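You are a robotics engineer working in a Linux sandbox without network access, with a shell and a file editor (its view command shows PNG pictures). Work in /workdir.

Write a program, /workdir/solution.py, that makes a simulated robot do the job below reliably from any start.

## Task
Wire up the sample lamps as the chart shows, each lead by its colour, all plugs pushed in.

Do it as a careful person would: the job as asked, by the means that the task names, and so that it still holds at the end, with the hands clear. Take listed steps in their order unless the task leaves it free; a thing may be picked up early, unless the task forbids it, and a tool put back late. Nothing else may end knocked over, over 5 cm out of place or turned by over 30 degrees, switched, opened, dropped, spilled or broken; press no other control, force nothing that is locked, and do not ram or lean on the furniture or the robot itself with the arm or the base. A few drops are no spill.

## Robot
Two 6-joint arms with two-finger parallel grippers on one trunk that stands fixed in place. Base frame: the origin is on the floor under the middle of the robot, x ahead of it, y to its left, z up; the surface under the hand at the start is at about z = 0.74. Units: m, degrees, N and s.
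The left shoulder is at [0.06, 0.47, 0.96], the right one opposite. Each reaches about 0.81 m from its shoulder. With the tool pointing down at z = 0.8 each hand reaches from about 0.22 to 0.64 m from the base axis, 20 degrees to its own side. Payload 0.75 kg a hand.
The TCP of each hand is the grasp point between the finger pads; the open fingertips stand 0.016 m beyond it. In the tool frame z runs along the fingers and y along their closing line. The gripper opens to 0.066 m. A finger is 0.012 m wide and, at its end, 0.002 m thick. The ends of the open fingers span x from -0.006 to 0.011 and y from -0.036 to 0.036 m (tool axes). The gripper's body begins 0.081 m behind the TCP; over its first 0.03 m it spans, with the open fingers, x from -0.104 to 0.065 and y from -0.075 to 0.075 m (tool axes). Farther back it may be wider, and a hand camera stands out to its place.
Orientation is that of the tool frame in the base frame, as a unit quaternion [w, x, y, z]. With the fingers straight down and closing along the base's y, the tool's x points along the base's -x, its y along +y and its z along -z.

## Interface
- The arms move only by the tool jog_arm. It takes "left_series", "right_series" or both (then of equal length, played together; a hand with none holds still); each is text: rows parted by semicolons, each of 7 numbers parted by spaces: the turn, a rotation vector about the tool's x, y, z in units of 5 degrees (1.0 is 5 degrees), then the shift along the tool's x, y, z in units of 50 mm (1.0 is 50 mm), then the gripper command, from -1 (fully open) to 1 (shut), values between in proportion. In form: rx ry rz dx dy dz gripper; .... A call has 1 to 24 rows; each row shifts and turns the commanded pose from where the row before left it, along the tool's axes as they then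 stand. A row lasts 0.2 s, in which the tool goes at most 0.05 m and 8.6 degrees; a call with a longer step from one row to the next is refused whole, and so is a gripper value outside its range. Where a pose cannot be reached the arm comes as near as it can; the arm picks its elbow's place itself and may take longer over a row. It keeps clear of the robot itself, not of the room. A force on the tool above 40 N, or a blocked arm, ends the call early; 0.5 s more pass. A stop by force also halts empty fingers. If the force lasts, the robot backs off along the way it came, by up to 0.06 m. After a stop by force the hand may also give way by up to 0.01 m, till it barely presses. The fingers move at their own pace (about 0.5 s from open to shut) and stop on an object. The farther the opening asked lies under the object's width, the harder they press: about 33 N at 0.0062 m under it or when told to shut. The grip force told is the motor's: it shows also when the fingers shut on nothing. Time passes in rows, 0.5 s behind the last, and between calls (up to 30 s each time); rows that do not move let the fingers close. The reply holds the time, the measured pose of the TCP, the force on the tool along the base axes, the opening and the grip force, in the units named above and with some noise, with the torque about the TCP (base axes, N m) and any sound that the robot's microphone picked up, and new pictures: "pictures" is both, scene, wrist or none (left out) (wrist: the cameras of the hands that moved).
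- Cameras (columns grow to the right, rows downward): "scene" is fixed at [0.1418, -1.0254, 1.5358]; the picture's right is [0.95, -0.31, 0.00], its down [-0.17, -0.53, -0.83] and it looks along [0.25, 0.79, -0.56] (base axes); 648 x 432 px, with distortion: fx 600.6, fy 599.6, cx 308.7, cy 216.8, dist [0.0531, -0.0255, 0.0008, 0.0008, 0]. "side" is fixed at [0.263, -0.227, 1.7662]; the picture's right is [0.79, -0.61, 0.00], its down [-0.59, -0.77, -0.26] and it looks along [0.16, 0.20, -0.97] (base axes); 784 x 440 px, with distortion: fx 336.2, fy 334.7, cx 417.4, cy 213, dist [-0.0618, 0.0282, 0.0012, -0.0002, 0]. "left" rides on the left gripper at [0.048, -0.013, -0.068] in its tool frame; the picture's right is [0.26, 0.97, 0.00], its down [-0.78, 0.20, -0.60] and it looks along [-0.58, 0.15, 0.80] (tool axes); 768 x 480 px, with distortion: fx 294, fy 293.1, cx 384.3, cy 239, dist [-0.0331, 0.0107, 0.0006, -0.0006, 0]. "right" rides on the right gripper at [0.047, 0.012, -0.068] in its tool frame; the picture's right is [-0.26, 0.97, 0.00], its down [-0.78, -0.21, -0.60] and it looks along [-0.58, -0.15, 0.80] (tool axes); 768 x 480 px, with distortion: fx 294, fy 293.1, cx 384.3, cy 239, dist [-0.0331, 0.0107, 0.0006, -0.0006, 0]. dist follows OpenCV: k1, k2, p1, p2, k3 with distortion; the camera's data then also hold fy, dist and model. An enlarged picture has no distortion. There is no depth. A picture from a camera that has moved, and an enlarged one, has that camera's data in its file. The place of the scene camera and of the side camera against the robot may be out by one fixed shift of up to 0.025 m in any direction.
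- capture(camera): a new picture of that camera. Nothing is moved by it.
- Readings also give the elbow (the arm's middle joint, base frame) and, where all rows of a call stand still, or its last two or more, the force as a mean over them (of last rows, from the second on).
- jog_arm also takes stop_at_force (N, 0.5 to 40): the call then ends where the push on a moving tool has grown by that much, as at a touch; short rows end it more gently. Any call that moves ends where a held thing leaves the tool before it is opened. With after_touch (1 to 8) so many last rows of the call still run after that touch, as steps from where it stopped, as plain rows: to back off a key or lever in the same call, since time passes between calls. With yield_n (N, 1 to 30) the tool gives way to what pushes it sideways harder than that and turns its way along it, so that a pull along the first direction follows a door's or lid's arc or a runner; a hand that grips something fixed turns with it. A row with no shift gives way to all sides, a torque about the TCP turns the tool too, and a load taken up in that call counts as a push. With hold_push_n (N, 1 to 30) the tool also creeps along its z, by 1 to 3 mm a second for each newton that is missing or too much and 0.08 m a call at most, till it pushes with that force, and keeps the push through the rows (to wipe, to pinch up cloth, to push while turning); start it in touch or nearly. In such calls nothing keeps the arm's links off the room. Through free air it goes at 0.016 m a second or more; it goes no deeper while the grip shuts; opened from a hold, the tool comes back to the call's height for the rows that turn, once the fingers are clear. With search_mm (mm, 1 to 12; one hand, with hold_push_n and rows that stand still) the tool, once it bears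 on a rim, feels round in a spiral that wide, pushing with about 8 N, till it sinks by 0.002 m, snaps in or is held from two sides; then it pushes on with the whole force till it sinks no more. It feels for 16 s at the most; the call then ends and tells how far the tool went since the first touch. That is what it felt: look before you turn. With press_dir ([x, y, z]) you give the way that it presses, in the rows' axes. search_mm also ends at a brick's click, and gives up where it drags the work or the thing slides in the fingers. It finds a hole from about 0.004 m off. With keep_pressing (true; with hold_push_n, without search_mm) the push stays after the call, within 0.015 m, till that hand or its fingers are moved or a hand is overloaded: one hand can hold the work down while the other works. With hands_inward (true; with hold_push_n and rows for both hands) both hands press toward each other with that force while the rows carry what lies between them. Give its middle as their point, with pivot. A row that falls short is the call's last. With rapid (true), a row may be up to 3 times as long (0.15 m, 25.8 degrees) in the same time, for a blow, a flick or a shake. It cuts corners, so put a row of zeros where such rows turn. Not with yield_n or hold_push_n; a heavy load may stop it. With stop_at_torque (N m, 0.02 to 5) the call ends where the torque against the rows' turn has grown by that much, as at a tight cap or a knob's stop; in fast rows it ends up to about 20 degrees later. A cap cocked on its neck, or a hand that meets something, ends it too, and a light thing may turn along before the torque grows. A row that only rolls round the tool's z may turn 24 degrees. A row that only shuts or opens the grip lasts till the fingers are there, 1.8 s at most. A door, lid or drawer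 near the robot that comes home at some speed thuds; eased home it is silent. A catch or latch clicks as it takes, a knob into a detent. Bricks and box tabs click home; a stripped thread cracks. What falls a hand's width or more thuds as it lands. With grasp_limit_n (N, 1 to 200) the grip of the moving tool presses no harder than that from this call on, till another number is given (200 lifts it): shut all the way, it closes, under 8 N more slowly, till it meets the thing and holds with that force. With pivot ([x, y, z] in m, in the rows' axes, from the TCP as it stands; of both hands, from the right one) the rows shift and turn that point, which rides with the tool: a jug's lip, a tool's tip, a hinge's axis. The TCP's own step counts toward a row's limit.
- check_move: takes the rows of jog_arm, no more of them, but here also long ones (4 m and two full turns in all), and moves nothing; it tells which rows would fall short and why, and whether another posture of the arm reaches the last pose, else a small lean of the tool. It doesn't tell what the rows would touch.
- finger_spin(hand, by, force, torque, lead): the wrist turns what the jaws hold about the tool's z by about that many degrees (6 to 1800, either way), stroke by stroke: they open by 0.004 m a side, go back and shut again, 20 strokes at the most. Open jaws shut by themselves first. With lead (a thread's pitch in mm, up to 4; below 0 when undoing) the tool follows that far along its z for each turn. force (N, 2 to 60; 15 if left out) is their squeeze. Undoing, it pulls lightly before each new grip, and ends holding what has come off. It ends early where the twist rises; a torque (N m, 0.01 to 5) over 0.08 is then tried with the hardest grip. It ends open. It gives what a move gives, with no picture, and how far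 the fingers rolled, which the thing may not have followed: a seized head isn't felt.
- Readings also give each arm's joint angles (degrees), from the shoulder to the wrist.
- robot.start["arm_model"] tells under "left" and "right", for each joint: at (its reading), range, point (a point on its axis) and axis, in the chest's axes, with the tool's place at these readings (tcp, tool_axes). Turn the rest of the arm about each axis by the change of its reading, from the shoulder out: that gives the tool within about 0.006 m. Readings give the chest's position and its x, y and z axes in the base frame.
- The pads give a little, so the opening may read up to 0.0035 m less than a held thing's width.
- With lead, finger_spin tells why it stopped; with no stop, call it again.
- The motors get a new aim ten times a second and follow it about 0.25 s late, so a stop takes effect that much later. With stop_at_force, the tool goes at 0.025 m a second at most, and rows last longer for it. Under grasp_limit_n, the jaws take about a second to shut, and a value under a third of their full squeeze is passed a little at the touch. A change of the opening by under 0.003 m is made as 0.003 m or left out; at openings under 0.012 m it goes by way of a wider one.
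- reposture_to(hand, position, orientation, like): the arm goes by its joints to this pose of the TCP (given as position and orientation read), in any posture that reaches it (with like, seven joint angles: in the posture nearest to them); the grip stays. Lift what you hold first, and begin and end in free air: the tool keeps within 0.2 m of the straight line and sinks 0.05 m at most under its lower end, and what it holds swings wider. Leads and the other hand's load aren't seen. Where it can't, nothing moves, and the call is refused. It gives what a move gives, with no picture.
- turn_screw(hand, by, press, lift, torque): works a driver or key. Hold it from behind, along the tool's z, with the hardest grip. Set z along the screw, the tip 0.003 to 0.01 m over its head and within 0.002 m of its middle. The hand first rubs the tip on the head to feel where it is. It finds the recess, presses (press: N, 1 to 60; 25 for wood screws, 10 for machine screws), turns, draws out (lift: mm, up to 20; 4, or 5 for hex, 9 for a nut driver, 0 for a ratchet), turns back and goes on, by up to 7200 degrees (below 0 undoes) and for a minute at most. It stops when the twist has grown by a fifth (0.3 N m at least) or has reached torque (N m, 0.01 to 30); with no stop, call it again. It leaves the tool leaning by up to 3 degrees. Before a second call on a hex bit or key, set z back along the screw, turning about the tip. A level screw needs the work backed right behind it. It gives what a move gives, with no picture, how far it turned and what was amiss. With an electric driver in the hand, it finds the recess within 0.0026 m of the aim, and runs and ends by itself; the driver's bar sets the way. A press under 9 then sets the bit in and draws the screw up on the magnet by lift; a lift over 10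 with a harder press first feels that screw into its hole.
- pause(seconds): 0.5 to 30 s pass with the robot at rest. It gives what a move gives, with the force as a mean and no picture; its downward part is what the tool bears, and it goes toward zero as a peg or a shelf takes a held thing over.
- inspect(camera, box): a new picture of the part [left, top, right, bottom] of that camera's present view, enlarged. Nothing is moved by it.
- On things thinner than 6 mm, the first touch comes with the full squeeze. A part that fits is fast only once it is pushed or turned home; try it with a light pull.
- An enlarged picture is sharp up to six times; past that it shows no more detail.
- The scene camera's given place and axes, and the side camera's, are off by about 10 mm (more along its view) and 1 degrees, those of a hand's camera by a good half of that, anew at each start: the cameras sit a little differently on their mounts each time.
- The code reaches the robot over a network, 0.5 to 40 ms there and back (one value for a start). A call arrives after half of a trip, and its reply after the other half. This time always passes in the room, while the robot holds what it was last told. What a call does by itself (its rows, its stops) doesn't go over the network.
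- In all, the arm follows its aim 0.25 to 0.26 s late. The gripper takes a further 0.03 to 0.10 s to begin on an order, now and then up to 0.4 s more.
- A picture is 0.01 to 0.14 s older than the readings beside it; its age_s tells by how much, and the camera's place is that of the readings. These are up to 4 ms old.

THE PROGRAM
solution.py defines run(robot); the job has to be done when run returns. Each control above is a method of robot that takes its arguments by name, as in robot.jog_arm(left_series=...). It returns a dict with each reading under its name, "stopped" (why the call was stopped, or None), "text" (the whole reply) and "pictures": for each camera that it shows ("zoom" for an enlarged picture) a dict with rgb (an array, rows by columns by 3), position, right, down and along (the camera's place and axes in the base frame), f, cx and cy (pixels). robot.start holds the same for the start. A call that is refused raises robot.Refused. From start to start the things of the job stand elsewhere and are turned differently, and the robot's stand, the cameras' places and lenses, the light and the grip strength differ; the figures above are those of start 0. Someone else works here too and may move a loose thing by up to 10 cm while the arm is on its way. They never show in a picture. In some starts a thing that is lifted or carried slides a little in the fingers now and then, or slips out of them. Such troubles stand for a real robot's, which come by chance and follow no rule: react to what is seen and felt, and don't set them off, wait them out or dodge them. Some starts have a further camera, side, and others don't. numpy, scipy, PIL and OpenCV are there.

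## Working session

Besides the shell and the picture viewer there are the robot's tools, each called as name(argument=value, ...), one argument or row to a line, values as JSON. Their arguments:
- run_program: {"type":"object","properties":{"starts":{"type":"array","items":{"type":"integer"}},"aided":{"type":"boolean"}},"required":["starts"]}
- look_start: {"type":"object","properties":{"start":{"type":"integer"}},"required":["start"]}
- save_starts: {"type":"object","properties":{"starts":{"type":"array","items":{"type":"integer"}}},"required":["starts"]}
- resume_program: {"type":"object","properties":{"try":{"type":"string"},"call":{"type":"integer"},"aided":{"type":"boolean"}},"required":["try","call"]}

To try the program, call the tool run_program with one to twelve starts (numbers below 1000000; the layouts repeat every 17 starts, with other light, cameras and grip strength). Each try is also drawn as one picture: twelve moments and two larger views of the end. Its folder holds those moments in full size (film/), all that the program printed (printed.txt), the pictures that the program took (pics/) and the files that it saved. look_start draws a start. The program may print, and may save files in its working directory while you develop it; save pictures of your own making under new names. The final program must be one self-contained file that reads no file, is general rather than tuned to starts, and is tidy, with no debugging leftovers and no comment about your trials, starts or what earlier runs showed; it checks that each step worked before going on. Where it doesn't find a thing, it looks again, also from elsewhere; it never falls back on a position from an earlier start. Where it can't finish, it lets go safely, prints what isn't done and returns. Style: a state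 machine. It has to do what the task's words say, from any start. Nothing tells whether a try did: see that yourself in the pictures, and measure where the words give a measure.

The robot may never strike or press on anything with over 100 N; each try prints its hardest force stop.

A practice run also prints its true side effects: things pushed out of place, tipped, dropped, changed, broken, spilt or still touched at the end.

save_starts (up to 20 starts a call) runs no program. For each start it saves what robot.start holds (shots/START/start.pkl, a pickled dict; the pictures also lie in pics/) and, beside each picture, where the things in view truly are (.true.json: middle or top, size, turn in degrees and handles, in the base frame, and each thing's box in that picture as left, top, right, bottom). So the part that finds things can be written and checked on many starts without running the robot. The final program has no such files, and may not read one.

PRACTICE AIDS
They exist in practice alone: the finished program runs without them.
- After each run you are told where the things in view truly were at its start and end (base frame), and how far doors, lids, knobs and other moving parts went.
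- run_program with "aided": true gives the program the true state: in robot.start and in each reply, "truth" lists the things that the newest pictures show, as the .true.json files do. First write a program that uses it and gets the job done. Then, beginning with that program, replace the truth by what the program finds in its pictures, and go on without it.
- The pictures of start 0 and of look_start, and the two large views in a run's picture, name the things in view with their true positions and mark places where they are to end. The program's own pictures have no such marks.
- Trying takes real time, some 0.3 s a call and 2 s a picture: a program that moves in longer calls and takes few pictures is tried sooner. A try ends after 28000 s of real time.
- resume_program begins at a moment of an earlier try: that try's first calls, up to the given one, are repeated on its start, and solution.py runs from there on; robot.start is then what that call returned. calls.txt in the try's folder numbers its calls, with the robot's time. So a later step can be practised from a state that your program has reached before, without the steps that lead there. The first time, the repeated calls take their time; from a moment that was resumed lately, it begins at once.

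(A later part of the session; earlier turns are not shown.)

```bash
cd /workdir; sed -n 520,1000p solution.py
```

```text
    score = likeness(grey(chart), -blur(ring * 1.0, 1.2))
    terminals = level_line(score, 0.6, 8)
    best = np.sort(np.argsort(-score[terminals[:, 1], terminals[:, 0]])[:len(row.places)])
    if len(best) < len(row.places) or np.sum(score[terminals[:, 1], terminals[:, 0]] > 0.7) > len(row.places):
        raise NotSeen('as many terminals on the chart as sockets')
    wanted = {}
    for socket, (x, y) in enumerate(terminals[best]):
        below = chart[y + 21:y + 31, x - 14:x + 15]
        shares = colour_shares(balanced(below[:, 13:16], np.median(below, (0, 1))))
        colour = max(shares, key=lambda name: shares[name].mean())
        if shares[colour].mean() > 0.4:
            wanted[socket] = colour
    if set(Counter(wanted.values()).values()) != {2}:
        raise NotSeen('both ends of each wire on the chart')
    return wanted


def ring_at(x, radius):
    angles = np.linspace(0, 2 * np.pi, 20, endpoint=False)
    return np.c_[np.full(20, x), radius * np.cos(angles), radius * np.sin(angles)]


def rounded_box(half, radius):
    bulges = np.array(list(product(range(3), repeat=3))[1:], float)
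    corner = half - radius + radius * bulges / norm(bulges, axis=1)[:, None]
    return np.vstack([corner * signs for signs in product((1, -1), repeat=3)])


BODY = rounded_box(np.array([0.014, 0.007, 0.007]), 0.0015)
BOOT = np.vstack([ring_at(-0.014, 0.0042), ring_at(-0.025, 0.0029)])
CORD = np.vstack([ring_at(-0.025, 0.0026), ring_at(-0.038, 0.003)])


class Sight(View):
    """A view of the table in front of the row, sorted into the leads' colours."""

    def __init__(self, picture, optics, joints, opening, white):
        super().__init__(picture, optics, joints, opening)
        self.image = blur(balanced(self.rgb, white), 0.7)
        self.clear = np.pad(self.free(0.001)[4:-4, 4:-4], 4)
        value, span = self.image.max(2), round(0.04 * self.lens[0, 0] / (self.eye[2] - TABLE_Z))
        light = cv2.morphologyEx(self.image.min(2), cv2.MORPH_CLOSE, np.ones((span, span)))
        self.shares = colour_shares(self.image, np.clip(light, 0.3, 1.05))
        self.tints = {**self.shares, 'black': -np.log(value + 0.05) - 2 * np.ptp(self.image, axis=2) / (value + 0.05)}

    def shows(self, points):
        """Which of these points are in the picture and clear of the fingers."""
        return sample(self.clear, self.project(points)[None])[0] > 0

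    def others(self, colour):
        """How much each pixel is of any lead colour but this one."""
        return np.max([share for name, share in self.shares.items() if name != colour], 0)

    def things(self, distance, but=None):
        """How much each pixel is of a lead at about that distance, but for one colour and the hues next to it."""
        hue, value = cv2.cvtColor(np.float32(self.rgb), cv2.COLOR_RGB2HSV)[..., 0], self.image.max(2)
        span, coloured = round(0.007 * self.lens[0, 0] / distance), self.others('black')
        no_shadow = value < 0.62 * cv2.morphologyEx(value, cv2.MORPH_CLOSE, np.ones((span, span)))
        if but in HUES:
            low, high, _ = HUES[but]
            coloured *= (hue - low + 6) % 360 > high - low + 12
        return np.maximum(coloured, self.shares['black'] * no_shadow * (but != 'black')) * self.clear

    def silhouette(self, pose, parts=(BODY, BOOT), project=None, shape=None):
        mask = np.zeros(shape or self.clear.shape, np.uint8)
        for part in parts:
            corners = (project or self.project)(carry(pose, part))
            cv2.fillConvexPoly(mask, cv2.convexHull(np.int32(corners * 16)), 1, shift=4)
        return mask

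    def outline(self, pose):
        """Points on the plug (its own frame) that form its outline here, and the outline's normals."""
        parts = BODY, BOOT, CORD
        corners = [np.float32(self.project(carry(pose, part))) for part in parts]
        orders = [cv2.convexHull(pixels, returnPoints=False).ravel() for pixels in corners]
        hulls = [pixels[order] for pixels, order in zip(corners, orders)]
        scale = self.lens[0, 0] / norm(pose[:3, 3] - self.eye)
        points, normals = [], []
        for k in (0, 1):
            loop = np.r_[orders[k], orders[k][0]]
            sides = np.diff(corners[k][loop], axis=0)
            way = np.r_[0, np.cumsum(norm(sides, axis=1))]
            stations = np.interp(np.arange(0, way[-1], 0.001 * scale), way, np.arange(len(loop)))
            side, part = stations.astype(int), stations[:, None] % 1
            along = parts[k][loop[side]] * (1 - part) + parts[k][loop[side + 1]] * part
            others = hulls[:k] + hulls[k + 1:]
            shown = [all(cv2.pointPolygonTest(hull, tuple(pixel), True) < -0.0006 * scale for hull in others)
                     for pixel in self.project(carry(pose, along))]
            points.append(along[shown])
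            normals.append((sides[side][:, ::-1] * [1, -1] / norm(sides[side], axis=1)[:, None])[shown])
        return np.vstack(points), np.vstack(normals), scale

    def edges(self, pose, colour, reach):
        """The unhidden outline points, their normals, and where along these the colour ends (metres)."""
        points, normals, scale = self.outline(pose)
        steps = np.arange(0, max(2.5, reach * scale) + 2, 0.5)
        steps = np.r_[-steps[:0:-1], steps]
        lines = self.project(carry(pose, points))[:, None] + steps[:, None] * normals[:, None]
        tint, tone = sample(self.tints[colour], lines), sample(self.image, lines)
        edge = norm(tone[:, 6:-2] - tone[:, 2:-6], axis=2) * np.clip(tint[:, :-8] - tint[:, 8:], 0, 1)
        strength, steps = edge.max(1), steps[4:-4]
        top = np.maximum(edge - 0.6 * strength[:, None], 0) * (np.abs(steps - steps[edge.argmax(1), None]) < 2.5)
        ends = np.where(strength > 0.03, top @ steps / (top.sum(1) + 1e-9) / scale, np.inf)
        shown = self.shows(carry(pose, points))
        return points[shown], normals[shown] / scale, ends[shown], (0.0004 if colour == 'black' else 0.0002) + 0.3 / scale


class Plug:
    """A plug's pose (x toward its pin), fitted to its outline in one or more sights."""

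    def __init__(self, colour, sights, guess, spread, reach=0.004):
        self.colour, change = colour, np.zeros(6)
        prior = np.r_[np.array(spread[:3]) / 1000, np.radians(spread[3:])] ** -2.0
        for reach in np.geomspace(reach, 0.0007, 6):
            found = [sight.edges(guess @ twist(change), colour, reach) for sight in sights]
            ends = np.concatenate([edges[2] for edges in found])
            noise = np.concatenate([np.full(len(edges[2]), edges[3]) for edges in found])
            seen = np.isfinite(ends)

            def across(trial):
                pose = guess @ twist(trial)
                return np.concatenate([(sight.project(carry(pose, points)) * normals).sum(1)
                                       for sight, (points, normals, *_) in zip(sights, found)])

            target = across(change) + np.where(seen, ends, 0)
            for _ in range(3):
                miss = across(change) - target
                jacobian = np.array([(across(change + 1e-5 * step) - target - miss) / 1e-5 for step in np.eye(6)])
                weight = seen / (1 + (miss / (0.25 * reach + noise / 2)) ** 2) / (2 * noise) ** 2
                change = change - np.linalg.solve(jacobian * weight @ jacobian.T + np.diag(prior),
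                                                  jacobian @ (weight * miss) + prior * change)
        self.pose, self.change = guess @ twist(change), change
        self.distance = norm(self.place - sights[0].eye)
        inside = np.concatenate([sample(sight.others(colour), sight.project(carry(self.pose, points * 0.85))[None])[0]
                                 if len(points) else [] for sight, (points, *_) in zip(sights, found)])
        agrees = seen & (np.abs(miss) < 1.5 * noise)
        self.fit = agrees.sum() / max(np.sum(agrees | (inside < 0.5)), 45)

    @property
    def place(self):
        return self.pose[:3, 3]

    @property
    def yaw(self):
        return np.degrees(np.arctan2(self.pose[1, 0], self.pose[0, 0]))

    @property
    def level(self):
        """The pose to grip the plug in: with no slight tilt, and only with the roll that the pads cannot take out."""
        rise = np.arcsin(self.pose[2, 0])
        roll = (np.degrees(np.arctan2(self.pose[2, 1], self.pose[2, 2])) + 45) % 90 - 45
        tilted = heading(self.place, self.yaw) @ twist([0, 0, 0, 0, -rise * (abs(rise) > 0.1), 0])
        return tilted @ heading([0, 0, 0], 0, roll - np.clip(roll, -25, 25))


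def best_plug(colour, sight, guesses, spread):
    return max((Plug(colour, [sight], guess, spread) for guess in guesses), key=lambda plug: plug.fit)


def between_pads(pose):
    """A plug's pose in the hand's frame, squared up by the pads."""
    along = pose[:3, 0] * [1, 0, 1] / norm(pose[::2, 0])
    across = np.array([0, np.sign(pose[1, 1]), 0])
    return frame(pose[:3, 3] * [1, 0, 1], np.c_[along, across, np.cross(along, across)])


def table_sheet(face, cell=0.001):
    """The stretch of table in front of the row, at the height of a lying plug's middle."""
    pose = face @ frame([0, 0.007 - SOCKET_HEIGHT, -0.003 - 0.18], turn([np.pi / 2, 0, 0]))
    return Sheet(pose, 1.3, 0.36, cell)


def table_white(views, face):
    """The table's colour in these views of one camera."""
    sheet = table_sheet(face, 0.005)
    places = sheet.places()
    near = (places[..., 0] > face[0, 3] - 0.2) & (np.abs(places[..., 1]) < 0.4)
    return np.median(np.vstack([view.on_sheet(sheet, view.rgb)[near & (view.detail(sheet) > 300)] for view in views]), 0)


def best_match(sight, sheet, mask, spot):
    """Score, pose and silhouette of the lying plug that best explains a colour mask near a cell."""
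    def to_window(points):
        drop = (sheet.pose[2, 3] - sight.eye[2]) / (points[:, 2:] - sight.eye[2])
        return sheet.cells(sight.eye + (points - sight.eye) * drop) - spot + 45

    window, best = cv2.getRectSubPix(mask, (115, 115), tuple(map(float, spot))), (-np.inf,)
    for yaw in range(0, 360, 10):
        plug = sight.silhouette(heading(sheet.place(spot), yaw), (BODY, BOOT, CORD), to_window, (91, 91))
        halo = cv2.dilate(plug, np.ones((7, 7))) - plug
        score = cv2.matchTemplate(window, np.float32((plug - 0.6 * halo) / plug.sum()), cv2.TM_CCORR)
        _, top, _, corner = cv2.minMaxLoc(score)
        best = max(best, (top, yaw, corner))
    return best[0], heading(sheet.place(spot + best[2] - 12), best[1])


def fit_lying(colour, sight, guesses):
    """The plug that fits best near one of these poses: flat on the table, unless its cord clearly holds it askew."""
    flat = best_plug(colour, sight, guesses, LYING_SPREAD)
    if flat.fit > 0.9:
        return flat
    rolls = [heading([0, 0, 0.002 * abs(side)], 0, 30 * side) for side in (0, 1, -1)]
    askew = best_plug(colour, sight, [guess @ roll for guess in guesses for roll in rolls], ROLLED_SPREAD)
    return askew if askew.fit > max(flat.fit + 0.1, 0.7) else flat


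def find_lying(sight, face, colours, seated):
    """The plugs of these colours that lie on the table in a sight; seated plugs' poses are left out."""
    sheet, plugs = table_sheet(face), []
    clear = sight.clear.copy()
    for pose in seated:
        clear &= 1 - sight.silhouette(pose @ np.diag([1.1, 1.15, 1.15, 1]))
    for colour in colours:
        mask = sight.on_sheet(sheet, sight.shares[colour] * clear)
        bridged = cv2.morphologyEx(mask, cv2.MORPH_CLOSE, np.uint8(radii(5, 1) < 5.3))
        mask = np.maximum(mask, bridged * (sight.on_sheet(sheet, sight.others(colour)) + mask > 0.4))
        cores = cv2.distanceTransform(np.pad(np.uint8(mask > 0.5)[1:-1, 1:-1], 1), cv2.DIST_L2, 3)
        cores[cv2.dilate(cores, np.ones((31, 31))) > 20] = 0
        for _ in range(10):
            bulk = blur(np.minimum(cores, 7) ** 2, 4)
            if cores.max() < 4.5:
                break
            spot = np.array(cv2.minMaxLoc(bulk * (cores >= 4.5))[3])
            score, pose = best_match(sight, sheet, mask, spot)
            cv2.circle(cores, tuple(map(int, spot)), 8, 0, -1)
            if score > 0.58 and sight.shows(carry(pose, [[-0.028, 0, 0], [0, 0, 0], [0.014, 0, 0]])).all():
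                plug = fit_lying(colour, sight, (pose, pose @ heading([0, 0, 0], 180)))
                if plug.fit > 0.62 and all(norm(plug.place - other.place) > 0.011 for other in plugs):
                    plugs.append(plug)
                    cores *= 1 - sight.on_sheet(sheet, sight.silhouette(plug.pose))
    return plugs


def refit_lying(sight, face, plug, seated):
    """A plug's pose from a close sight, also if it has been moved or does not lie flat."""
    near = sorted(find_lying(sight, face, [plug.colour], seated), key=lambda other: norm(other.place - plug.place))
    best = fit_lying(plug.colour, sight, [heading([*plug.place[:2], table_sheet(face).pose[2, 3]], plug.yaw)])
    if near and near[0].fit > best.fit + 0.05 and (best.fit < 0.5 or norm(near[0].place - plug.place) < 0.015):
        best = near[0]
    propped = best_plug(plug.colour, sight, (best.pose, plug.pose), PROPPED_SPREAD)
    if propped.place[2] > best.place[2] + 0.002 and propped.fit > best.fit + 0.1 * (plug.distance > 0.2):
        best = propped
    if best.fit < 0.5:
        raise NotSeen('the plug where it lay')
    return best


def refit_held(sight, colour, held):
    """A held plug's pose in the fingertips' frame: about as before, unless the sight shows that it has slid."""
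    tip = sight.tcp @ frame(FINGERTIP)
    if colour != 'black':
        sight.clear = sight.free(0.001, [np.sign(sight.optics.mount[1, 3])])
    plug = Plug(colour, [sight], tip @ held, HELD_SPREAD, reach=0.002)
    if plug.fit < 0.6:
        slides = product((-0.007, 0, 0.007), (0.004, 0, -0.005), (-0.3, 0, 0.3))
        slid = best_plug(colour, sight, [plug.pose @ twist([x, 0, z, 0, tilt, 0]) for x, z, tilt in slides], SLID_SPREAD)
        pixels = norm(sight.project(carry(slid.pose, BODY)) - sight.project(carry(plug.pose, BODY)), axis=1).mean()
        if pixels > 4 and slid.fit > plug.fit + 0.15:
            if slid.fit < 0.45:
                raise NotSeen('how the plug has slid')
            plug = slid
    return between_pads(inv(tip) @ plug.pose)


def find_in_socket(sights, colour, home):
    """The plug of that colour that one of the sights shows at this pose or a little way out, if any."""
    guesses = home, home @ frame([-0.006, 0, 0])
    fits = [Plug(colour, [sight], guess, SEATED_SPREAD, reach=0.002) for guess in guesses for sight in sights]
    plug = max(fits, key=lambda plug: plug.fit - 20 * norm(plug.place - home[:3, 3]))
    return plug if plug.fit > 0.37 else None


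class Table:
    """What lies in front of the row, gathered from sights: the loose plugs and a map of each lead."""

    def __init__(self, face, colours, seated, hanging):
        self.face, self.colours, self.in_sockets = face, colours, [*seated, *(plug.pose for plug in hanging)]
        self.sheet, self.detail, self.maps, self.plugs = table_sheet(face), 0, {}, hanging

    def add(self, sight):
        detail = sight.detail(self.sheet)
        for colour, share in sight.shares.items():
            drawn = sight.on_sheet(self.sheet, np.float32(share))
            self.maps[colour] = np.where(detail > self.detail, drawn, self.maps.get(colour, 0 * drawn))
        self.detail = np.maximum(detail, self.detail)
        for plug in find_lying(sight, self.face, self.colours, self.in_sockets):
            same = [other for other in self.plugs if norm(other.place - plug.place) < 0.012]
            if all(plug.distance < other.distance for other in same):
                self.plugs = [other for other in self.plugs if other not in same] + [plug]

    def share(self, colour, points):
        return sample(self.maps[colour], self.sheet.cells(points).reshape(1, -1, 2)).reshape(points.shape[:-1])

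    def follow(self, colour, pose, length):
        """Points 4 mm apart from a plug's nose back along its cord, as far as that shows."""
        points, angle = [carry(pose, [0.014, 0, 0])], np.arctan2(-pose[1, 0], -pose[0, 0])
        while len(points) < length / 0.004:
            turns = np.linspace(-0.5, 0.5, 15) * (len(points) > 7)
            ways = np.c_[np.cos(angle + turns), np.sin(angle + turns), 0 * turns]
            rays = points[-1] + np.arange(0.004, 0.025, 0.002)[:, None, None] * ways
            score = self.share(colour, rays).mean(0) - 0.1 * np.abs(turns)
            if score.max() < 0.1 and len(points) > 7:
                break
            points.append(rays[0, score.argmax()])
            angle += turns[score.argmax()]
        return np.array(points)

    def lying_on(self, plug):
        """The colours of the loose leads that lie on a plug or on the first stretch of its cord."""
        points = self.follow(plug.colour, plug.level, 0.12)
        points = np.linspace(points[:-1], points[1:], 3, endpoint=False)
        hidden = self.share(plug.colour, points) < 0.3
        loose = {other.colour for other in self.plugs} - {plug.colour}
        return {colour for colour in loose if np.sum(hidden & (self.share(colour, points) > 0.5)) > 1}

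    def clutter(self, pose, own):
        """How much lies where a plug of a colour, the start of its cord and the fingers would come down."""
        points = carry(pose, list(product(np.arange(-0.04, 0.025, 0.002), np.arange(-0.02, 0.021, 0.002), [0])))
        return sum(self.share(colour, points).mean() * (0.3 if colour == own else 1) for colour in self.maps)


class Hand:
    """One arm. Its poses are those of the point between the fingertips, where that truly is."""

    TIP = frame(FINGERTIP)
    FRICTION = np.radians([0.12, 0.15, 0.4, 0.16, 0.21, 0.16])
    FRICTION_BY_LEVER = np.radians([0, 1.8, 0, 0, 0, 0])
    SAG_BY_LEVER = np.radians([0, 3.0, 1.0, 2.8, 1.5, 0])
    STIFFNESS = np.degrees([3.0, 3.0, 5.0, 0.7, 1.5, 0.7])

    def __init__(self, robot, side):
        self.robot, self.side, self.sign = robot, side, 1 if side == 'left' else -1
        self.optics = Optics(robot.start, side)
        self.chain, self.white, self.widths = self.optics.chain, None, []
        self.snapped = self.popped = False
        self.read(robot.start)
        self.command, self.grip, self.bias, self.adrift = self.joints, -1.0, np.zeros(6), True

    def read(self, reply):
        w, x, y, z = reply[self.side + '_orientation']
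        tcp = frame(reply[self.side + '_position'], Rotation.from_quat([x, y, z, w]).as_matrix())
        self.joints = self.chain.solve(tcp, np.radians(reply[self.side + '_joint angles'])[JOINTS])
        self.opening = reply[self.side + '_finger_gap']
        self.force = np.array(reply[self.side + '_wrist_force'])
        self.snapped |= 'snap' in str(reply.get('heard'))
        self.popped |= 'pop' in str(reply.get('heard'))

    @property
    def pose(self):
        return self.pose_at(self.joints)

    @property
    def holds_plug(self):
        return self.grip == 1 and 0.0105 < self.opening < 0.0145

    def pose_at(self, joints):
        return self.optics.base @ self.chain.pose(joints + self.optics.offsets) @ self.TIP

    def joints_for(self, pose):
        """The joint angles for a pose, with the wrist bent downward: the arm does not follow past a straight wrist."""
        tcp = inv(self.optics.base) @ pose @ inv(self.TIP)
        x, y, _ = tcp[:3, 3] - self.chain.points[0]
        joints = self.chain.solve(tcp, np.r_[np.arctan2(-self.sign * y, x), np.radians([20, 110, 0, 40, 20])])
        if np.sin(joints[4] - self.optics.offsets[4]) < 0:
            joints = self.chain.solve(tcp, joints + [0, 0, 0, np.pi, -2 * joints[4], np.pi])
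        angles, (low, high) = (joints - self.optics.offsets + np.pi) % (2 * np.pi) - np.pi, self.chain.limits.T
        spare = min(*(angles - low), *(high - angles), angles[4])
        if spare < np.radians(2) or norm(pose_gap(tcp, self.chain.pose(joints))) > 1e-4:
            raise Stopped('out of reach')
        return angles

    def lead(self, joints, ways):
        """How far the command has to lead the joints, against weight and friction, to turn them in those ways."""
        lever = self.chain.pose_and_jacobian(joints)[1][2]
        return ways * (self.FRICTION + self.FRICTION_BY_LEVER * np.abs(lever)) + self.SAG_BY_LEVER * lever + self.bias

    def send(self, commands, **options):
        """Take the commanded pose through these joint angles."""
        rows, last = [], self.command
        for joints in commands:
            whole = pose_gap(inv(self.chain.pose(last)) @ self.chain.pose(joints), frame())
            parts = int(max(norm(whole[:3]) / 0.045, np.degrees(norm(whole[3:])) / 8)) + 1
            poses = [twist(share * whole) for share in np.linspace(0, 1, parts + 1)]
            for step in map(np.matmul, map(inv, poses), poses[1:]):
                row = *np.degrees(turn_vector(step[:3, :3])) / 5, *step[:3, 3] / 0.05, self.grip
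                rows.append(' '.join(f'{value:.5f}' for value in row))
            last = joints
        for first in range(0, len(rows), 24):
            reply = self.robot.jog_arm(**{self.side + '_series': '; '.join(rows[first:first + 24])}, **options)
            self.read(reply)
            if reply['stopped']:
                self.command, self.adrift = self.joints + self.lead(self.joints, 0), True
                raise Stopped(reply['stopped'])
        self.command = last
        return reply

    def route(self, start, end, pace):
        """Joint angles along a straight line of the fingertips that ends slowly, the wrist's joints turning evenly."""
        here, there = self.pose_at(start)[:3, 3], self.pose_at(end)[:3, 3]
        count = int(1.5 * max(norm(there - here), 0.2 * np.abs(end - start).max()) / pace) + 2
        route = []
        for share in np.sin(np.linspace(0, np.pi / 2, count + 1)[1:-1]):
            joints, place = start + share * (end - start), here + share * (there - here)
            for _ in range(3):
                jacobian = self.chain.pose_and_jacobian(joints + self.optics.offsets)[1]
                joints[:3] += np.linalg.solve(jacobian[:3, :3], place - self.pose_at(joints)[:3, 3])
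            route.append(joints)
        return route + [end]

    def glide(self, *poses, pace):
        """Go through poses at no more than pace (metres a row). Returns what the joints fall short by."""
        route = [self.joints]
        for pose in poses:
            route += self.route(route[-1], self.joints_for(pose), pace)
        commands = [joints + self.lead(joints, np.sign(joints - last)) for last, joints in zip(route, route[1:])]
        self.send(commands + commands[-1:])
        if np.abs(route[-1] - self.joints).max() > np.radians(20):
            self.adrift = True
            raise Stopped('the arm did not follow')
        return route[-1] - self.joints

    def move(self, *poses, pace=0.04, within=np.inf):
        """Glide through free air, learn from what is left over, and settle on the last pose."""
        for _ in range(3):
            self.bias = np.clip(self.bias + 0.7 * self.glide(*poses, pace=pace), -0.02, 0.02)
            poses, gap = poses[-1:], pose_gap(poses[-1], self.pose)
            if norm(gap * [1, 1, 1, 0.04, 0.04, 0.04]) < within:
                break

    def push(self, pose, axis, force):
        """Aim so far beyond a pose close by that the soft joints bear along an axis with that force.

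        The joints' friction counts toward the robot's force limit. Where that would be reached, the elbow and
        then the shoulder stand still, and the elbow's friction carries a part of the load.
        """
        jacobian = self.chain.pose_and_jacobian(self.joints + self.optics.offsets)[1]
        jacobian[:3] += np.cross(jacobian[3:].T, self.pose[:3, :3] @ FINGERTIP).T
        gap, torques = pose_gap(pose, self.pose), jacobian[:3].T @ axis * force
        weights = np.array([1, 1, 1, 0.02, 0.02, 0.06])
        for shoulder, elbow in (1, 1), (1, 0), (0, 0):
            to_joints = np.linalg.pinv(weights[:, None] * jacobian * [1, shoulder, elbow, 1, 1, 1], 1e-4) * weights
            ways = np.sign(np.round(to_joints @ (gap + np.r_[0.005 * axis, 0, 0, 0]), 9))
            ways[2] -= 0.5 * (1 - elbow) * np.sign(torques[2])
            ways *= force > 0
            friction = (self.lead(self.joints, ways) - self.lead(self.joints, 0)) * self.STIFFNESS
            if max(norm(np.linalg.solve(jacobian.T, torques + friction)[:3]), (norm(self.force) + 5) * elbow) < 35:
                break
        command = self.joints + to_joints @ gap + self.lead(self.joints, ways) + torques / self.STIFFNESS
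        self.send([*np.linspace(self.command, command, 4)[1:], command])

    def set_opening(self, opening):
        self.grip = float(np.clip(1 - opening / 0.033, -1, 1))
        self.send([self.command])

    def set_posture(self, pose):
        """Go to a pose in free air by the joints, which also makes the commanded pose known."""
        joints = self.joints_for(pose)
        tcp = self.chain.pose(joints)
        x, y, z, w = Rotation.from_matrix(tcp[:3, :3]).as_quat().tolist()
        self.read(self.robot.reposture_to(hand=self.side, position=tcp[:3, 3].tolist(), orientation=[w, x, y, z],
                                          like=np.insert(np.degrees(joints), 2, 0).tolist()))
        self.command, self.bias, self.adrift = joints, np.zeros(6), False

    def look(self):
        reply = self.send([self.command], pictures='wrist')
        taken = reply['pictures'][self.side], self.optics, self.joints, self.opening
        return View(*taken) if self.white is None else Sight(*taken, self.white)


HOME, PIN = 0.0135, 0.018
GRIP_PLACE = np.array([-0.002, 0, -0.0025])
INSERTING = (22, 0), (16, 0), (25, 10), (25, 18), (30, 24), (36, 24)
ASIDE = np.array(sorted(np.arange(-0.2, 0.21, 0.02), key=abs))
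HAND_HULL = np.array([(x, y, -0.097) for x in np.linspace(-0.107, 0.062, 8) for y in np.linspace(-0.075, 0.075, 7)]
                     + [(x * (0.005 - 0.3 * z), y * (0.016 - 0.45 * z), z)
                        for x, y, z in product((1, -1), (1, -1), np.linspace(-0.097, 0, 6))])


@dataclass
class Job:
    """Take a plug to a socket or, with no socket, lay it down. Fingers: the hand's pose in the plug's frame."""
```

```bash
cd /workdir; sed -n 1000,1490p solution.py
```

```text
    """Take a plug to a socket or, with no socket, lay it down. Fingers: the hand's pose in the plug's frame."""

    cost: float
    hand: Hand
    plug: Plug
    fingers: np.ndarray
    target: np.ndarray = None
    socket: int = None


def cheapest(jobs):
    return min((job for job in jobs if job and np.isfinite(job.cost)), key=lambda job: job.cost, default=None)


def seat(row, socket, roll=0.0, out=0.0):
    """Pose of a plug that is home in a socket, or that far out."""
    return heading(row.places[socket], row.yaw, roll) @ frame([-HOME - out, 0, 0])


def strain(hand, row, pose):
    """How awkward a pose is for an arm; infinite if it is out of reach or too near the units."""
    hull = carry(pose, HAND_HULL)
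    if np.any((row.before(hull) < 0.003) & (hull[:, 2] < row.table + 0.105)):
        return np.inf
    try:
        _, shoulder, _, forearm, wrist, _ = np.degrees(hand.joints_for(pose))
    except Stopped:
        return np.inf
    return (max(shoulder - 47, 0) ** 2 + max(18 - wrist, 0) ** 2) / 100 + max(abs(forearm) - 70, 0) / 30


def insertions(hands, row, plug, socket):
    """The ways for one hand to take a plug to a socket; rolling the plug about its pin lengthens the reach."""
    for hand, (pitch, roll) in product(hands, INSERTING):
        target, fingers = seat(row, socket, -hand.sign * roll), tool_pose(GRIP_PLACE, 0, pitch)
        cost = strain(hand, row, target @ fingers) + roll / 30 + abs(pitch - 22) / 30
        if np.isfinite(cost):
            yield Job(cost + strain(hand, row, plug.level @ fingers), hand, plug, fingers, target, socket)


def lifting(hand, row, plug):
    """The handiest way for a hand to take a plug only to lay it down elsewhere."""
    jobs = []
    for yaw, pitch, roll in product((0, 10, -10), (30, 15, 0, -20), (0, 15, -15)):
        fingers = tool_pose(GRIP_PLACE, yaw, pitch, roll)
        cost = (abs(yaw) + abs(roll)) / 10 + abs(pitch - 15) / 30
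        jobs.append(Job(cost + strain(hand, row, plug.level @ fingers), hand, plug, fingers))
    return cheapest(jobs)


def laying(liftings, row, table, places, taker=None):
    """The best job that lays a plug on a free spot at one of these places along the row, in reach of a taker."""
    jobs = []
    for job, place, out in product(filter(None, liftings), places, (0.11, 0.09, 0.13, 0.07)):
        spot = heading(row.face[:3, 3], row.yaw) @ frame([-out, place - row.face[1, 3], 0.007 - SOCKET_HEIGHT])
        gaps = np.array([norm(spot[:3, 3] - other.place) for other in table.plugs if other is not job.plug])
        cost = 20 * table.clutter(spot, job.plug.colour) + 3 * np.exp(-(gaps / 0.04) ** 2).sum()
        cost += 15 * norm([place - places[0], out - 0.11]) + strain(job.hand, row, spot @ job.fingers)
        if taker:
            cost += 3 * strain(taker, row, spot @ tool_pose(GRIP_PLACE, 0, 22))
        jobs.append(replace(job, cost=job.cost + cost, target=spot, socket=None))
    return cheapest(jobs)


def delivery(hands, row, table, plug, socket):
    """The job that puts a plug in its socket or, if no hand can, lays it where the socket's hand can take it."""
    job, place = cheapest(insertions(hands, row, plug, socket)), row.places[socket, 1]
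    if job and job.cost < 5:
        return job
    taker = max(hands, key=lambda hand: hand.sign * place)
    step = laying([lifting(hand, row, plug) for hand in hands], row, table, place + ASIDE, taker)
    return cheapest([job, step and replace(step, cost=5 + step.cost / 5)])


def clearing(row, way, sockets, own, others, margin):
    """The plugs to one side that a lead's cord would sweep over or lie by, outermost first, and places for them."""
    ends, starts = way * row.places[sockets, 1], [way * plug.place[1] for plug in own]
    edge, goal, moves = max(*ends, *starts), None, []
    for plug in sorted(others, key=lambda plug: way * plug.place[1]):
        lead = np.mean([way * other.place[1] for other in others if other.colour == plug.colour])
        bound = goal + 0.035 if goal else max(edge, max(ends) + max(margin, 0.025 * (row.before(plug.place) < 0.075)))
        if lead > (min(*ends, *starts) + edge) / 2 and way * plug.place[1] < bound:
            goal = (goal or edge) + 0.05
            moves.insert(0, (plug, way * (goal + np.array([0, -0.01, 0.01, 0.02]))))
    return moves if len(moves) < 3 or not margin else clearing(row, way, sockets, own, others, 0)


def lead_jobs(hands, row, table, own, sockets):
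    """The jobs for a lead's loose plugs; left goes to left, and one that need not pass the other goes first."""
    own = sorted(own, key=lambda plug: -plug.place[1])
    for plug, socket in zip(own, sockets) if len(own) == len(sockets) else product(own, sockets):
        job, (low, high) = delivery(hands, row, table, plug, socket), sorted([plug.place[1], row.places[socket, 1]])
        passed = sum(low - 0.02 < other.place[1] < high + 0.02 for other in own if other is not plug)
        if job:
            yield replace(job, cost=0.2 * job.cost + passed + high - low + len(table.lying_on(plug)))


def choose_job(hands, row, table, wanted, empty, failures, moved):
    """The next job. Leads are done one by one, the topmost and least hindered first, and their way is cleared."""
    pinned = {plug.colour for plug in table.plugs if table.lying_on(plug)}
    leads = []
    for colour in sorted({plug.colour for plug in table.plugs} & set(empty.values())):
        own = [plug for plug in table.plugs if plug.colour == colour]
        others = [plug for plug in table.plugs if plug.colour != colour]
        sockets = [socket for socket in wanted if wanted[socket] == colour]
        moves, free = [], [socket for socket in sockets if socket in empty]
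        rank = 4 * (colour in pinned) + 2 * abs(len(free) - len(own)) + 8 * len(free) + failures[colour] / 2
        for way in 1, -1:
            side = clearing(row, way, sockets, own, others, 0.023)
            doable = len(side) < 5 and all(plug.colour not in pinned and moved[plug.colour] < 4 for plug, _ in side)
            moves += side[:doable]
            rank += len(side) * (1 if doable else 1.5)
        leads.append((rank, colour, own, free, moves))
    for _, _, own, free, moves in sorted(leads):
        job = cheapest(laying([lifting(hand, row, plug) for hand in hands], row, table, places) for plug, places in moves)
        job = job or cheapest(lead_jobs(hands, row, table, own, free))
        if job:
            return job
    return None


def clearest_grip(sight, plug, fingers):
    """The fingers, moved along the plug to where they meet the least of other things; how much each finger meets."""
    things = sight.things(plug.distance) * (1 - sight.silhouette(plug.pose @ np.diag([1.1, 1.15, 1.15, 1])))
    sweep = np.array(list(product(np.linspace(-0.007, 0.007, 6), (0.009, 0.011, 0.013), (0, -0.005, -0.01))))
    options = [frame([along, 0, 0]) @ fingers for along in (0, -0.0025, 0.0025, -0.005, 0.005)]
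    zones = [carry(plug.level @ option, [sweep, sweep * [1, -1, 1]]) for option in options]
    clutter = np.array([sample(things, sight.project(zone)).mean(1) for zone in zones])
    best = np.argmin(clutter.mean(1) + 0.02 * np.arange(len(options)))
    return options[best], clutter[best]


def foreign(sight, plug, patch, length, width):
    """How much of a flat patch about a pose shows leads other than the plug's."""
    points = carry(patch, list(product(np.linspace(-length, length, 16) / 2, np.linspace(-width, width, 16) / 2, [0])))
    return sample(sight.things(plug.distance, plug.colour), sight.project(points)[None]).mean()


# Poses of the left hand (x, y, z, yaw, pitch, roll), mirrored for the right; past the survey, x counts from the row.
SURVEY_POSES = ((0.37, 0.38, 0.92, -10, 0, 0), (0.40, 0.33, 0.87, 20, 45, 0), (0.39, 0.33, 0.89, -40, 15, 0),
                (0.37, 0.24, 0.92, 30, 0, 0), (0.40, 0.22, 0.86, 10, 45, 15), (0.40, 0.15, 0.88, 40, 25, 0),
                (0.37, 0.10, 0.92, -20, 5, 0), (0.41, 0.07, 0.86, 0, 45, -10), (0.40, 0.06, 1.0, 0, 80, 0),
                (0.36, 0.18, 0.97, -10, 30, 0))
PARKED = 0.3, 0.42, 1.0, 0, 10, 0
WATCH_POSES = ((-0.12, 0.21, 1.06, -22, -10, -15), (-0.16, 0.25, 0.94, -10, -33, -14), (-0.11, 0.39, 0.94, 0, -15, 0),
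               (-0.15, 0.15, 0.92, 0, -27, -24), (-0.08, 0.26, 0.9, 0, 0, 0), (-0.08, 0.14, 0.9, 0, 0, 0))
INSPECTION_POSES = (-0.06, 0.12, 0.87, 0, 22, 0), (-0.05, 0.31, 0.87, 0, 18, 0)
AIM_SHIFTS = np.array([[0, 0, 0], [0, 0, 0], [0, 0, 2.5], [0, 0, -2.5]]) / 1000
PUSHES = 8, 14, 18, 22, 25, 28, 30, 32, 34, 34, 34, 34
PULLS = 6, 14, 22
MOST_FAILURES = 12
OPENING, BOOT_OPENING = 0.023, 0.016


def on_own_side(hand, x, y, z, yaw, pitch, roll):
    return tool_pose([x, hand.sign * y, z], hand.sign * yaw, pitch, hand.sign * roll)


class State(Enum):
    SURVEY = auto()
    LOOK = auto()
    APPROACH = auto()
    GRASP = auto()
    NUDGE = auto()
    CARRY = auto()
    AIM = auto()
    ENTER = auto()
    PUSH = auto()
    WITHDRAW = auto()
    RELEASE = auto()
    RECOVER = auto()
    UNHOOK = auto()
    INSPECT = auto()
    FINISH = auto()


class Wiring:
    """The state machine. Each state has a method of its name, which returns the next state."""

    def __init__(self, robot):
        self.robot, self.hands = robot, [Hand(robot, 'left'), Hand(robot, 'right')]
        self.views = [View(robot.start['pictures'][hand.side], hand.optics, hand.joints, hand.opening)
                      for hand in self.hands]
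        self.row = self.wanted = self.table = self.job = self.held = self.free_side = self.covered = None
        self.seated, self.hanging = {}, []
        self.failures, self.fumbles, self.moved, self.misses = Counter(), Counter(), Counter(), Counter()
        self.surveys = self.searches = self.troubles = 0

    def run(self, state=State.SURVEY):
        steps = 0
        while state is not State.FINISH and steps < 600 and self.troubles < 50:
            steps += 1
            try:
                state = getattr(self, state.name.lower())()
            except (Stopped, NotSeen, ValueError, IndexError, cv2.error, self.robot.Refused):
                state = self.after_trouble(state)
        self.finish()

    def after_trouble(self, state):
        self.troubles += 1
        if state is State.SURVEY:
            return State.SURVEY if self.surveys < 3 else State.FINISH
        if state in (State.ENTER, State.PUSH):
            return State.RELEASE if self.job.hand.snapped else State.WITHDRAW
        if state in (State.LOOK, State.INSPECT):
            return State.UNHOOK
        return State.LOOK if state is State.UNHOOK else State.RECOVER

    @property
    def empty(self):
        return {socket: colour for socket, colour in self.wanted.items() if socket not in self.seated}

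    @property
    def hopeful(self):
        """The empty sockets whose leads have not been given up."""
        return {socket: colour for socket, colour in self.empty.items() if self.failures[colour] < MOST_FAILURES}

    def station(self, hand, pose):
        """Take a hand, open, to a pose that is given from the row."""
        pose = frame([self.row.face[0, 3], 0, 0]) @ on_own_side(hand, *pose)
        if hand.grip > -1 or norm(pose_gap(pose, hand.pose)) > 0.04:
            hand.grip = -1.0
            hand.move(pose)
        if hand.adrift:
            hand.set_posture(pose)

    def survey(self):
        """Picture the row and the chart from many sides; find the arms' errors, the sockets and the wiring."""
        shift = frame(np.array([-0.02, 0, 0.02]) * self.surveys)
        self.surveys += 1
        for hand in self.hands:
            hand.set_posture(on_own_side(hand, *PARKED))
        for hand in self.hands:
            for pose in SURVEY_POSES:
                hand.move(shift @ on_own_side(hand, *pose))
                self.views.append(hand.look())
            hand.move(on_own_side(hand, *PARKED))
        arms = [hand.optics for hand in self.hands]
        points, certainty = calibrate(self.views, arms)
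        self.row = Row(self.views, arms, certainty)
        self.wanted = read_chart(self.views, points, self.row)
        for hand in self.hands:
            hand.white = table_white([view for view in self.views if view.optics is hand.optics], self.row.face)
        return State.LOOK

    def look(self):
        """Find the plugs that are still to go in, from other places too if need be, and choose a job."""
        if not self.hopeful or any(hand.popped for hand in self.hands):
            return State.INSPECT
        self.table = Table(self.row.face, set(self.empty.values()), self.seated.values(), self.hanging)
        begun, self.hanging = {self.wanted[socket] for socket in self.seated}, []
        for pose in WATCH_POSES:
            for hand in self.hands:
                self.station(hand, pose)
            for hand in self.hands:
                self.table.add(hand.look())
            missing = set(Counter(self.hopeful.values()) - Counter(plug.colour for plug in self.table.plugs))
            if not (missing if pose is WATCH_POSES[0] else missing & begun) and self.choose():
                return State.APPROACH
        self.failures.update(dict.fromkeys(missing & begun, 3))
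        if self.choose():
            return State.APPROACH
        self.searches += 1
        return State.INSPECT

    def choose(self):
        self.job = choose_job(self.hands, self.row, self.table, self.wanted, self.hopeful, self.failures, self.moved)
        return self.job

    def approach(self):
        """Hover over the plug and fit its pose from close by. If the grip does not suit that, choose anew."""
        job, hand = self.job, self.job.hand
        self.station(self.hands[hand is self.hands[0]], WATCH_POSES[0])
        hand.set_opening(OPENING)
        for allowed in 0.012, 0.012, 0.03:
            hand.move(job.plug.level @ job.fingers @ frame([0, 0, -0.045]), within=0.006)
            sight = hand.look()
            plug = refit_lying(sight, self.row.face, job.plug, self.seated.values())
            moved = norm(pose_gap(plug.level, job.plug.level) * [1, 1, 1, 0.04, 0.04, 0.04])
            self.table.plugs[self.table.plugs.index(job.plug)], job.plug = plug, plug
            if strain(hand, self.row, plug.level @ job.fingers) > 12:
                self.failures[plug.colour] += 1
                self.station(hand, WATCH_POSES[0])
                return State.APPROACH if self.choose() else State.LOOK
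            if moved < allowed:
                self.choose_grip(sight)
                return State.GRASP
        raise NotSeen('the plug lying still')

    def choose_grip(self, sight):
        """A plug that is hemmed in, or was missed, is first laid elsewhere: taken by its top, or else by its boot."""
        job, plug, patient = self.job, self.job.plug, self.moved[self.job.plug.colour] < 6
        job.fingers, clutter = clearest_grip(sight, plug, job.fingers)
        cover = foreign(sight, plug, plug.level @ frame([job.fingers[0, 3], 0, 0.009]), 0.016, 0.018)
        left, right = (foreign(sight, plug, frame(plug.place + [0, y, 0.005]), 0.032, 0.036) for y in (0.018, -0.018))
        self.covered = patient and cover > 0.125 and clutter.min() < 0.12
        self.free_side = np.copysign(1, right - left)
        hindrance = self.fumbles[plug.colour] + (patient and clutter.sum() > 0.24 and not self.covered)
        if hindrance % 2:
            job.fingers[2, 3] += 0.004
        elif hindrance:
            job.fingers[0, 3] = -0.021
            job.hand.set_opening(BOOT_OPENING)
        if hindrance and job.socket is not None:
            self.lay_aside()

    def lay_aside(self):
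        """Change the job to laying its plug on a free spot near the socket, or else back where it lay."""
        back = replace(self.job, target=self.job.plug.level, socket=None)
        self.job = laying([self.job], self.row, self.table, self.job.target[1, 3] + ASIDE) or back

    def grasp(self):
        """Take the plug, unless a cord would be taken with it, and draw it from under whatever crosses it."""
        job, hand, colour = self.job, self.job.hand, self.job.plug.colour
        goal = job.plug.level @ job.fingers
        self.fumbles[colour] += 1
        hand.move(goal @ frame([0, 0, -0.015]), pace=0.015, within=0.002)
        hand.glide(goal, pace=0.005)
        if norm(pose_gap(goal, hand.pose)[:3]) > 0.005:
            raise Stopped('the fingers rest on something')
        if self.covered:
            self.fumbles[colour] -= 1
            return State.NUDGE
        hand.set_opening(0)
        hand.widths += [hand.opening] * hand.holds_plug
        alone = hand.holds_plug and (hand.opening < np.median(hand.widths) + 0.00035 or self.failures[colour] > 3)
        if not (alone or job.socket is None and 0.003 < hand.opening < 0.008):
            self.failures[colour] += 1
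            return State.NUDGE
        self.held, self.fumbles[colour] = between_pads(inv(hand.pose) @ job.plug.level), 0
        x, y, _ = -0.035 * job.plug.pose[:3, 0]
        hand.glide(frame([min(x, 0), y, 0.005]) @ hand.pose, pace=0.012)
        return State.CARRY

    def nudge(self):
        """Push the plug aside with an open finger; a cord that runs along it springs back."""
        hand = self.job.hand
        self.moved[self.job.plug.colour] += self.covered
        hand.set_opening(OPENING)
        hand.glide(frame([0, 0.04 * self.free_side, 0]) @ hand.pose, pace=0.008)
        self.let_go(hand)
        return State.LOOK

    def carry(self):
        """Carry the plug low and well before the row, to just outside its socket or down to the table."""
        job, hand = self.job, self.job.hand
        if job.socket is None:
            goal = job.target @ job.fingers
            goal[2, 3] += max(0, self.row.table + 0.001 - carry(goal @ self.held, np.vstack([BODY, BOOT]))[:, 2].min())
        else:
            goal = job.target @ frame([-0.02, 0, 0]) @ inv(self.held)
        aloft = hand.pose, goal.copy()
        for pose in aloft:
            pose[0, 3] -= np.clip(0.07 - self.row.before(pose[:3, 3]), 0, 0.03)
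            pose[2, 3] = self.row.table + 0.06
        hand.move(*aloft, pace=0.025)
        hand.move(goal, pace=0.012)
        return State.RELEASE if job.socket is None else State.AIM

    def aim(self):
        """See how the plug lies in the fingers, and set its pin right before the socket."""
        job, hand = self.job, self.job.hand
        self.held = refit_held(hand.look(), job.plug.colour, self.held)
        x, _, z = inv(self.held)[:3, 3]
        fits = -0.013 < x < 0.007 and z < 0.003 and np.isfinite(strain(hand, self.row, job.target @ inv(self.held)))
        if not (hand.holds_plug and fits):
            raise NotSeen('the plug well in the fingers')
        hand.move(self.hand_pose(0.013), pace=0.002, within=0.0013)
        return State.ENTER

    def hand_pose(self, out, yaw=0.0):
        """The hand's pose for the held plug that far from home, its nose a little up because pushing tips it down."""
        shift = AIM_SHIFTS[self.misses[self.job.socket] % len(AIM_SHIFTS)]
        pin = frame(shift) @ self.job.target @ frame([PIN - out, 0, 0], turn(np.radians([0, -2, yaw])))
        return pin @ frame([-PIN, 0, 0]) @ inv(self.held)

    def still_out(self):
        return -(inv(self.job.target) @ self.job.hand.pose @ self.held)[0, 3]

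    def enter(self):
        """Ease the pin into the socket. If the arm has strayed beside it, no force is used."""
        hand, goal = self.job.hand, self.hand_pose(0.005)
        hand.snapped = False
        hand.glide(goal, pace=0.0012)
        return State.PUSH if abs(pose_gap(goal, hand.pose)[1]) < 0.0025 else State.WITHDRAW

    def push(self):
        """Push harder step by step, at last with a wiggle, until the plug snaps home."""
        hand, axis, force = self.job.hand, self.job.target[:3, 0], 0
        for step, firmer in enumerate(PUSHES):
            force = firmer if norm(hand.force) < 35 or step < 3 else force
            hand.push(self.hand_pose(self.still_out() - 0.001, 2 * (-1) ** step * (step > 5)), axis, force)
            beside_hole, sliding = step > 1 and self.still_out() > 0.0075, self.still_out() < -0.004
            if hand.snapped or beside_hole or sliding:
                break
        if hand.snapped:
            hand.push(self.hand_pose(self.still_out() - 0.001), axis, min(force, 15))
        hand.push(hand.pose, axis, 0)
        return State.RELEASE if hand.snapped else State.WITHDRAW

    def withdraw(self):
        """Pull on a plug that did not snap. If it stays, it is fast; if not, it is aimed or gripped anew."""
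        job, hand = self.job, self.job.hand
        for force in PULLS:
            if hand.holds_plug and self.still_out() < 0.008:
                hand.push(self.hand_pose(self.still_out() + 0.004), -job.target[:3, 0], force)
        hand.push(hand.pose, job.target[:3, 0], 0)
        if hand.holds_plug and abs(self.still_out()) < 0.003:
            return State.RELEASE
        hand.glide(self.hand_pose(max(self.still_out(), 0.02)), pace=0.005)
        self.misses[job.socket] += 1
        return State.CARRY if hand.holds_plug and self.misses[job.socket] % 2 else State.RECOVER

    def release(self):
        """Let go of a plug that is fast in its socket or lies on the table."""
        job = self.job
        if job.socket is None:
            self.moved[job.plug.colour] += 1
        else:
            self.seated[job.socket] = job.target
        self.let_go(job.hand)
        return State.LOOK

    def let_go(self, hand):
        if hand.grip == 1:
            hand.set_opening(OPENING)
        hand.glide(hand.pose @ frame([0, 0, -0.045]), pace=0.015)

    def recover(self):
        """Lay a plug that is still held on a free spot; otherwise let go and look again."""
        job, hand = self.job, self.job.hand
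        self.failures[job.plug.colour] += 1
        if hand.holds_plug and job.socket is not None:
            self.lay_aside()
            return State.CARRY
        at_socket = self.row.before(hand.pose[:3, 3]) < 0.03
        with suppress(Stopped):
            self.let_go(hand)
        return State.INSPECT if at_socket else State.LOOK

    def unhook(self):
        """Free an empty hand that was stopped: a cord slides off the fingers once they point the way it pulls."""
        for hand in self.hands:
            pull = hand.force / max(norm(hand.force), 1)
            place, axes = hand.pose[:3, 3] + pull * [0, 0.02, 0], hand.pose[:3, :3]
            poses = [frame(place, turn(share * np.cross(axes[:, 2], pull)) @ axes) for share in (0.85, 0.6, 0.3)]
            poses = [pose for pose in poses if np.isfinite(strain(hand, self.row, pose))]
            if hand.adrift and poses:
                hand.move(poses[0], poses[0] @ frame([0, 0, -0.05]), pace=0.015)
        return State.LOOK

    def inspect(self):
        """Look at every socket from close by; what is not home there is done again."""
        sights = []
        for hand in self.hands:
            self.station(hand, WATCH_POSES[0])
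        for hand in self.hands:
            for pose in INSPECTION_POSES:
                self.station(hand, pose)
                sights.append(hand.look())
            self.station(hand, WATCH_POSES[0])
            hand.popped = False
        for socket, colour in self.wanted.items():
            home = self.seated.pop(socket, seat(self.row, socket))
            plug = find_in_socket(sorted(sights, key=lambda sight: norm(sight.eye - home[:3, 3]))[:2], colour, home)
            if plug and (inv(home) @ plug.pose)[0, 3] > -0.003:
                self.seated[socket] = home
            elif plug:
                self.hanging.append(plug)
        return State.LOOK if self.hopeful and self.searches < 3 else State.FINISH

    def finish(self):
        """Let go, take the hands clear, and tell what is not done."""
        for hand in self.hands:
            with suppress(Stopped, self.robot.Refused):
                if hand.grip > -1:
                    self.let_go(hand)
                hand.move(on_own_side(hand, *PARKED))
        if self.wanted is None:
            print('Not done: the sockets or the chart could not be made out.')
        elif self.empty:
            print('Not done:', ', '.join(f'{colour} plug in socket {socket + 1} from the left'
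                                         for socket, colour in self.empty.items()))
        else:
            print('All leads are plugged in as the chart shows.')


def run(robot):
    Wiring(robot).run()
```

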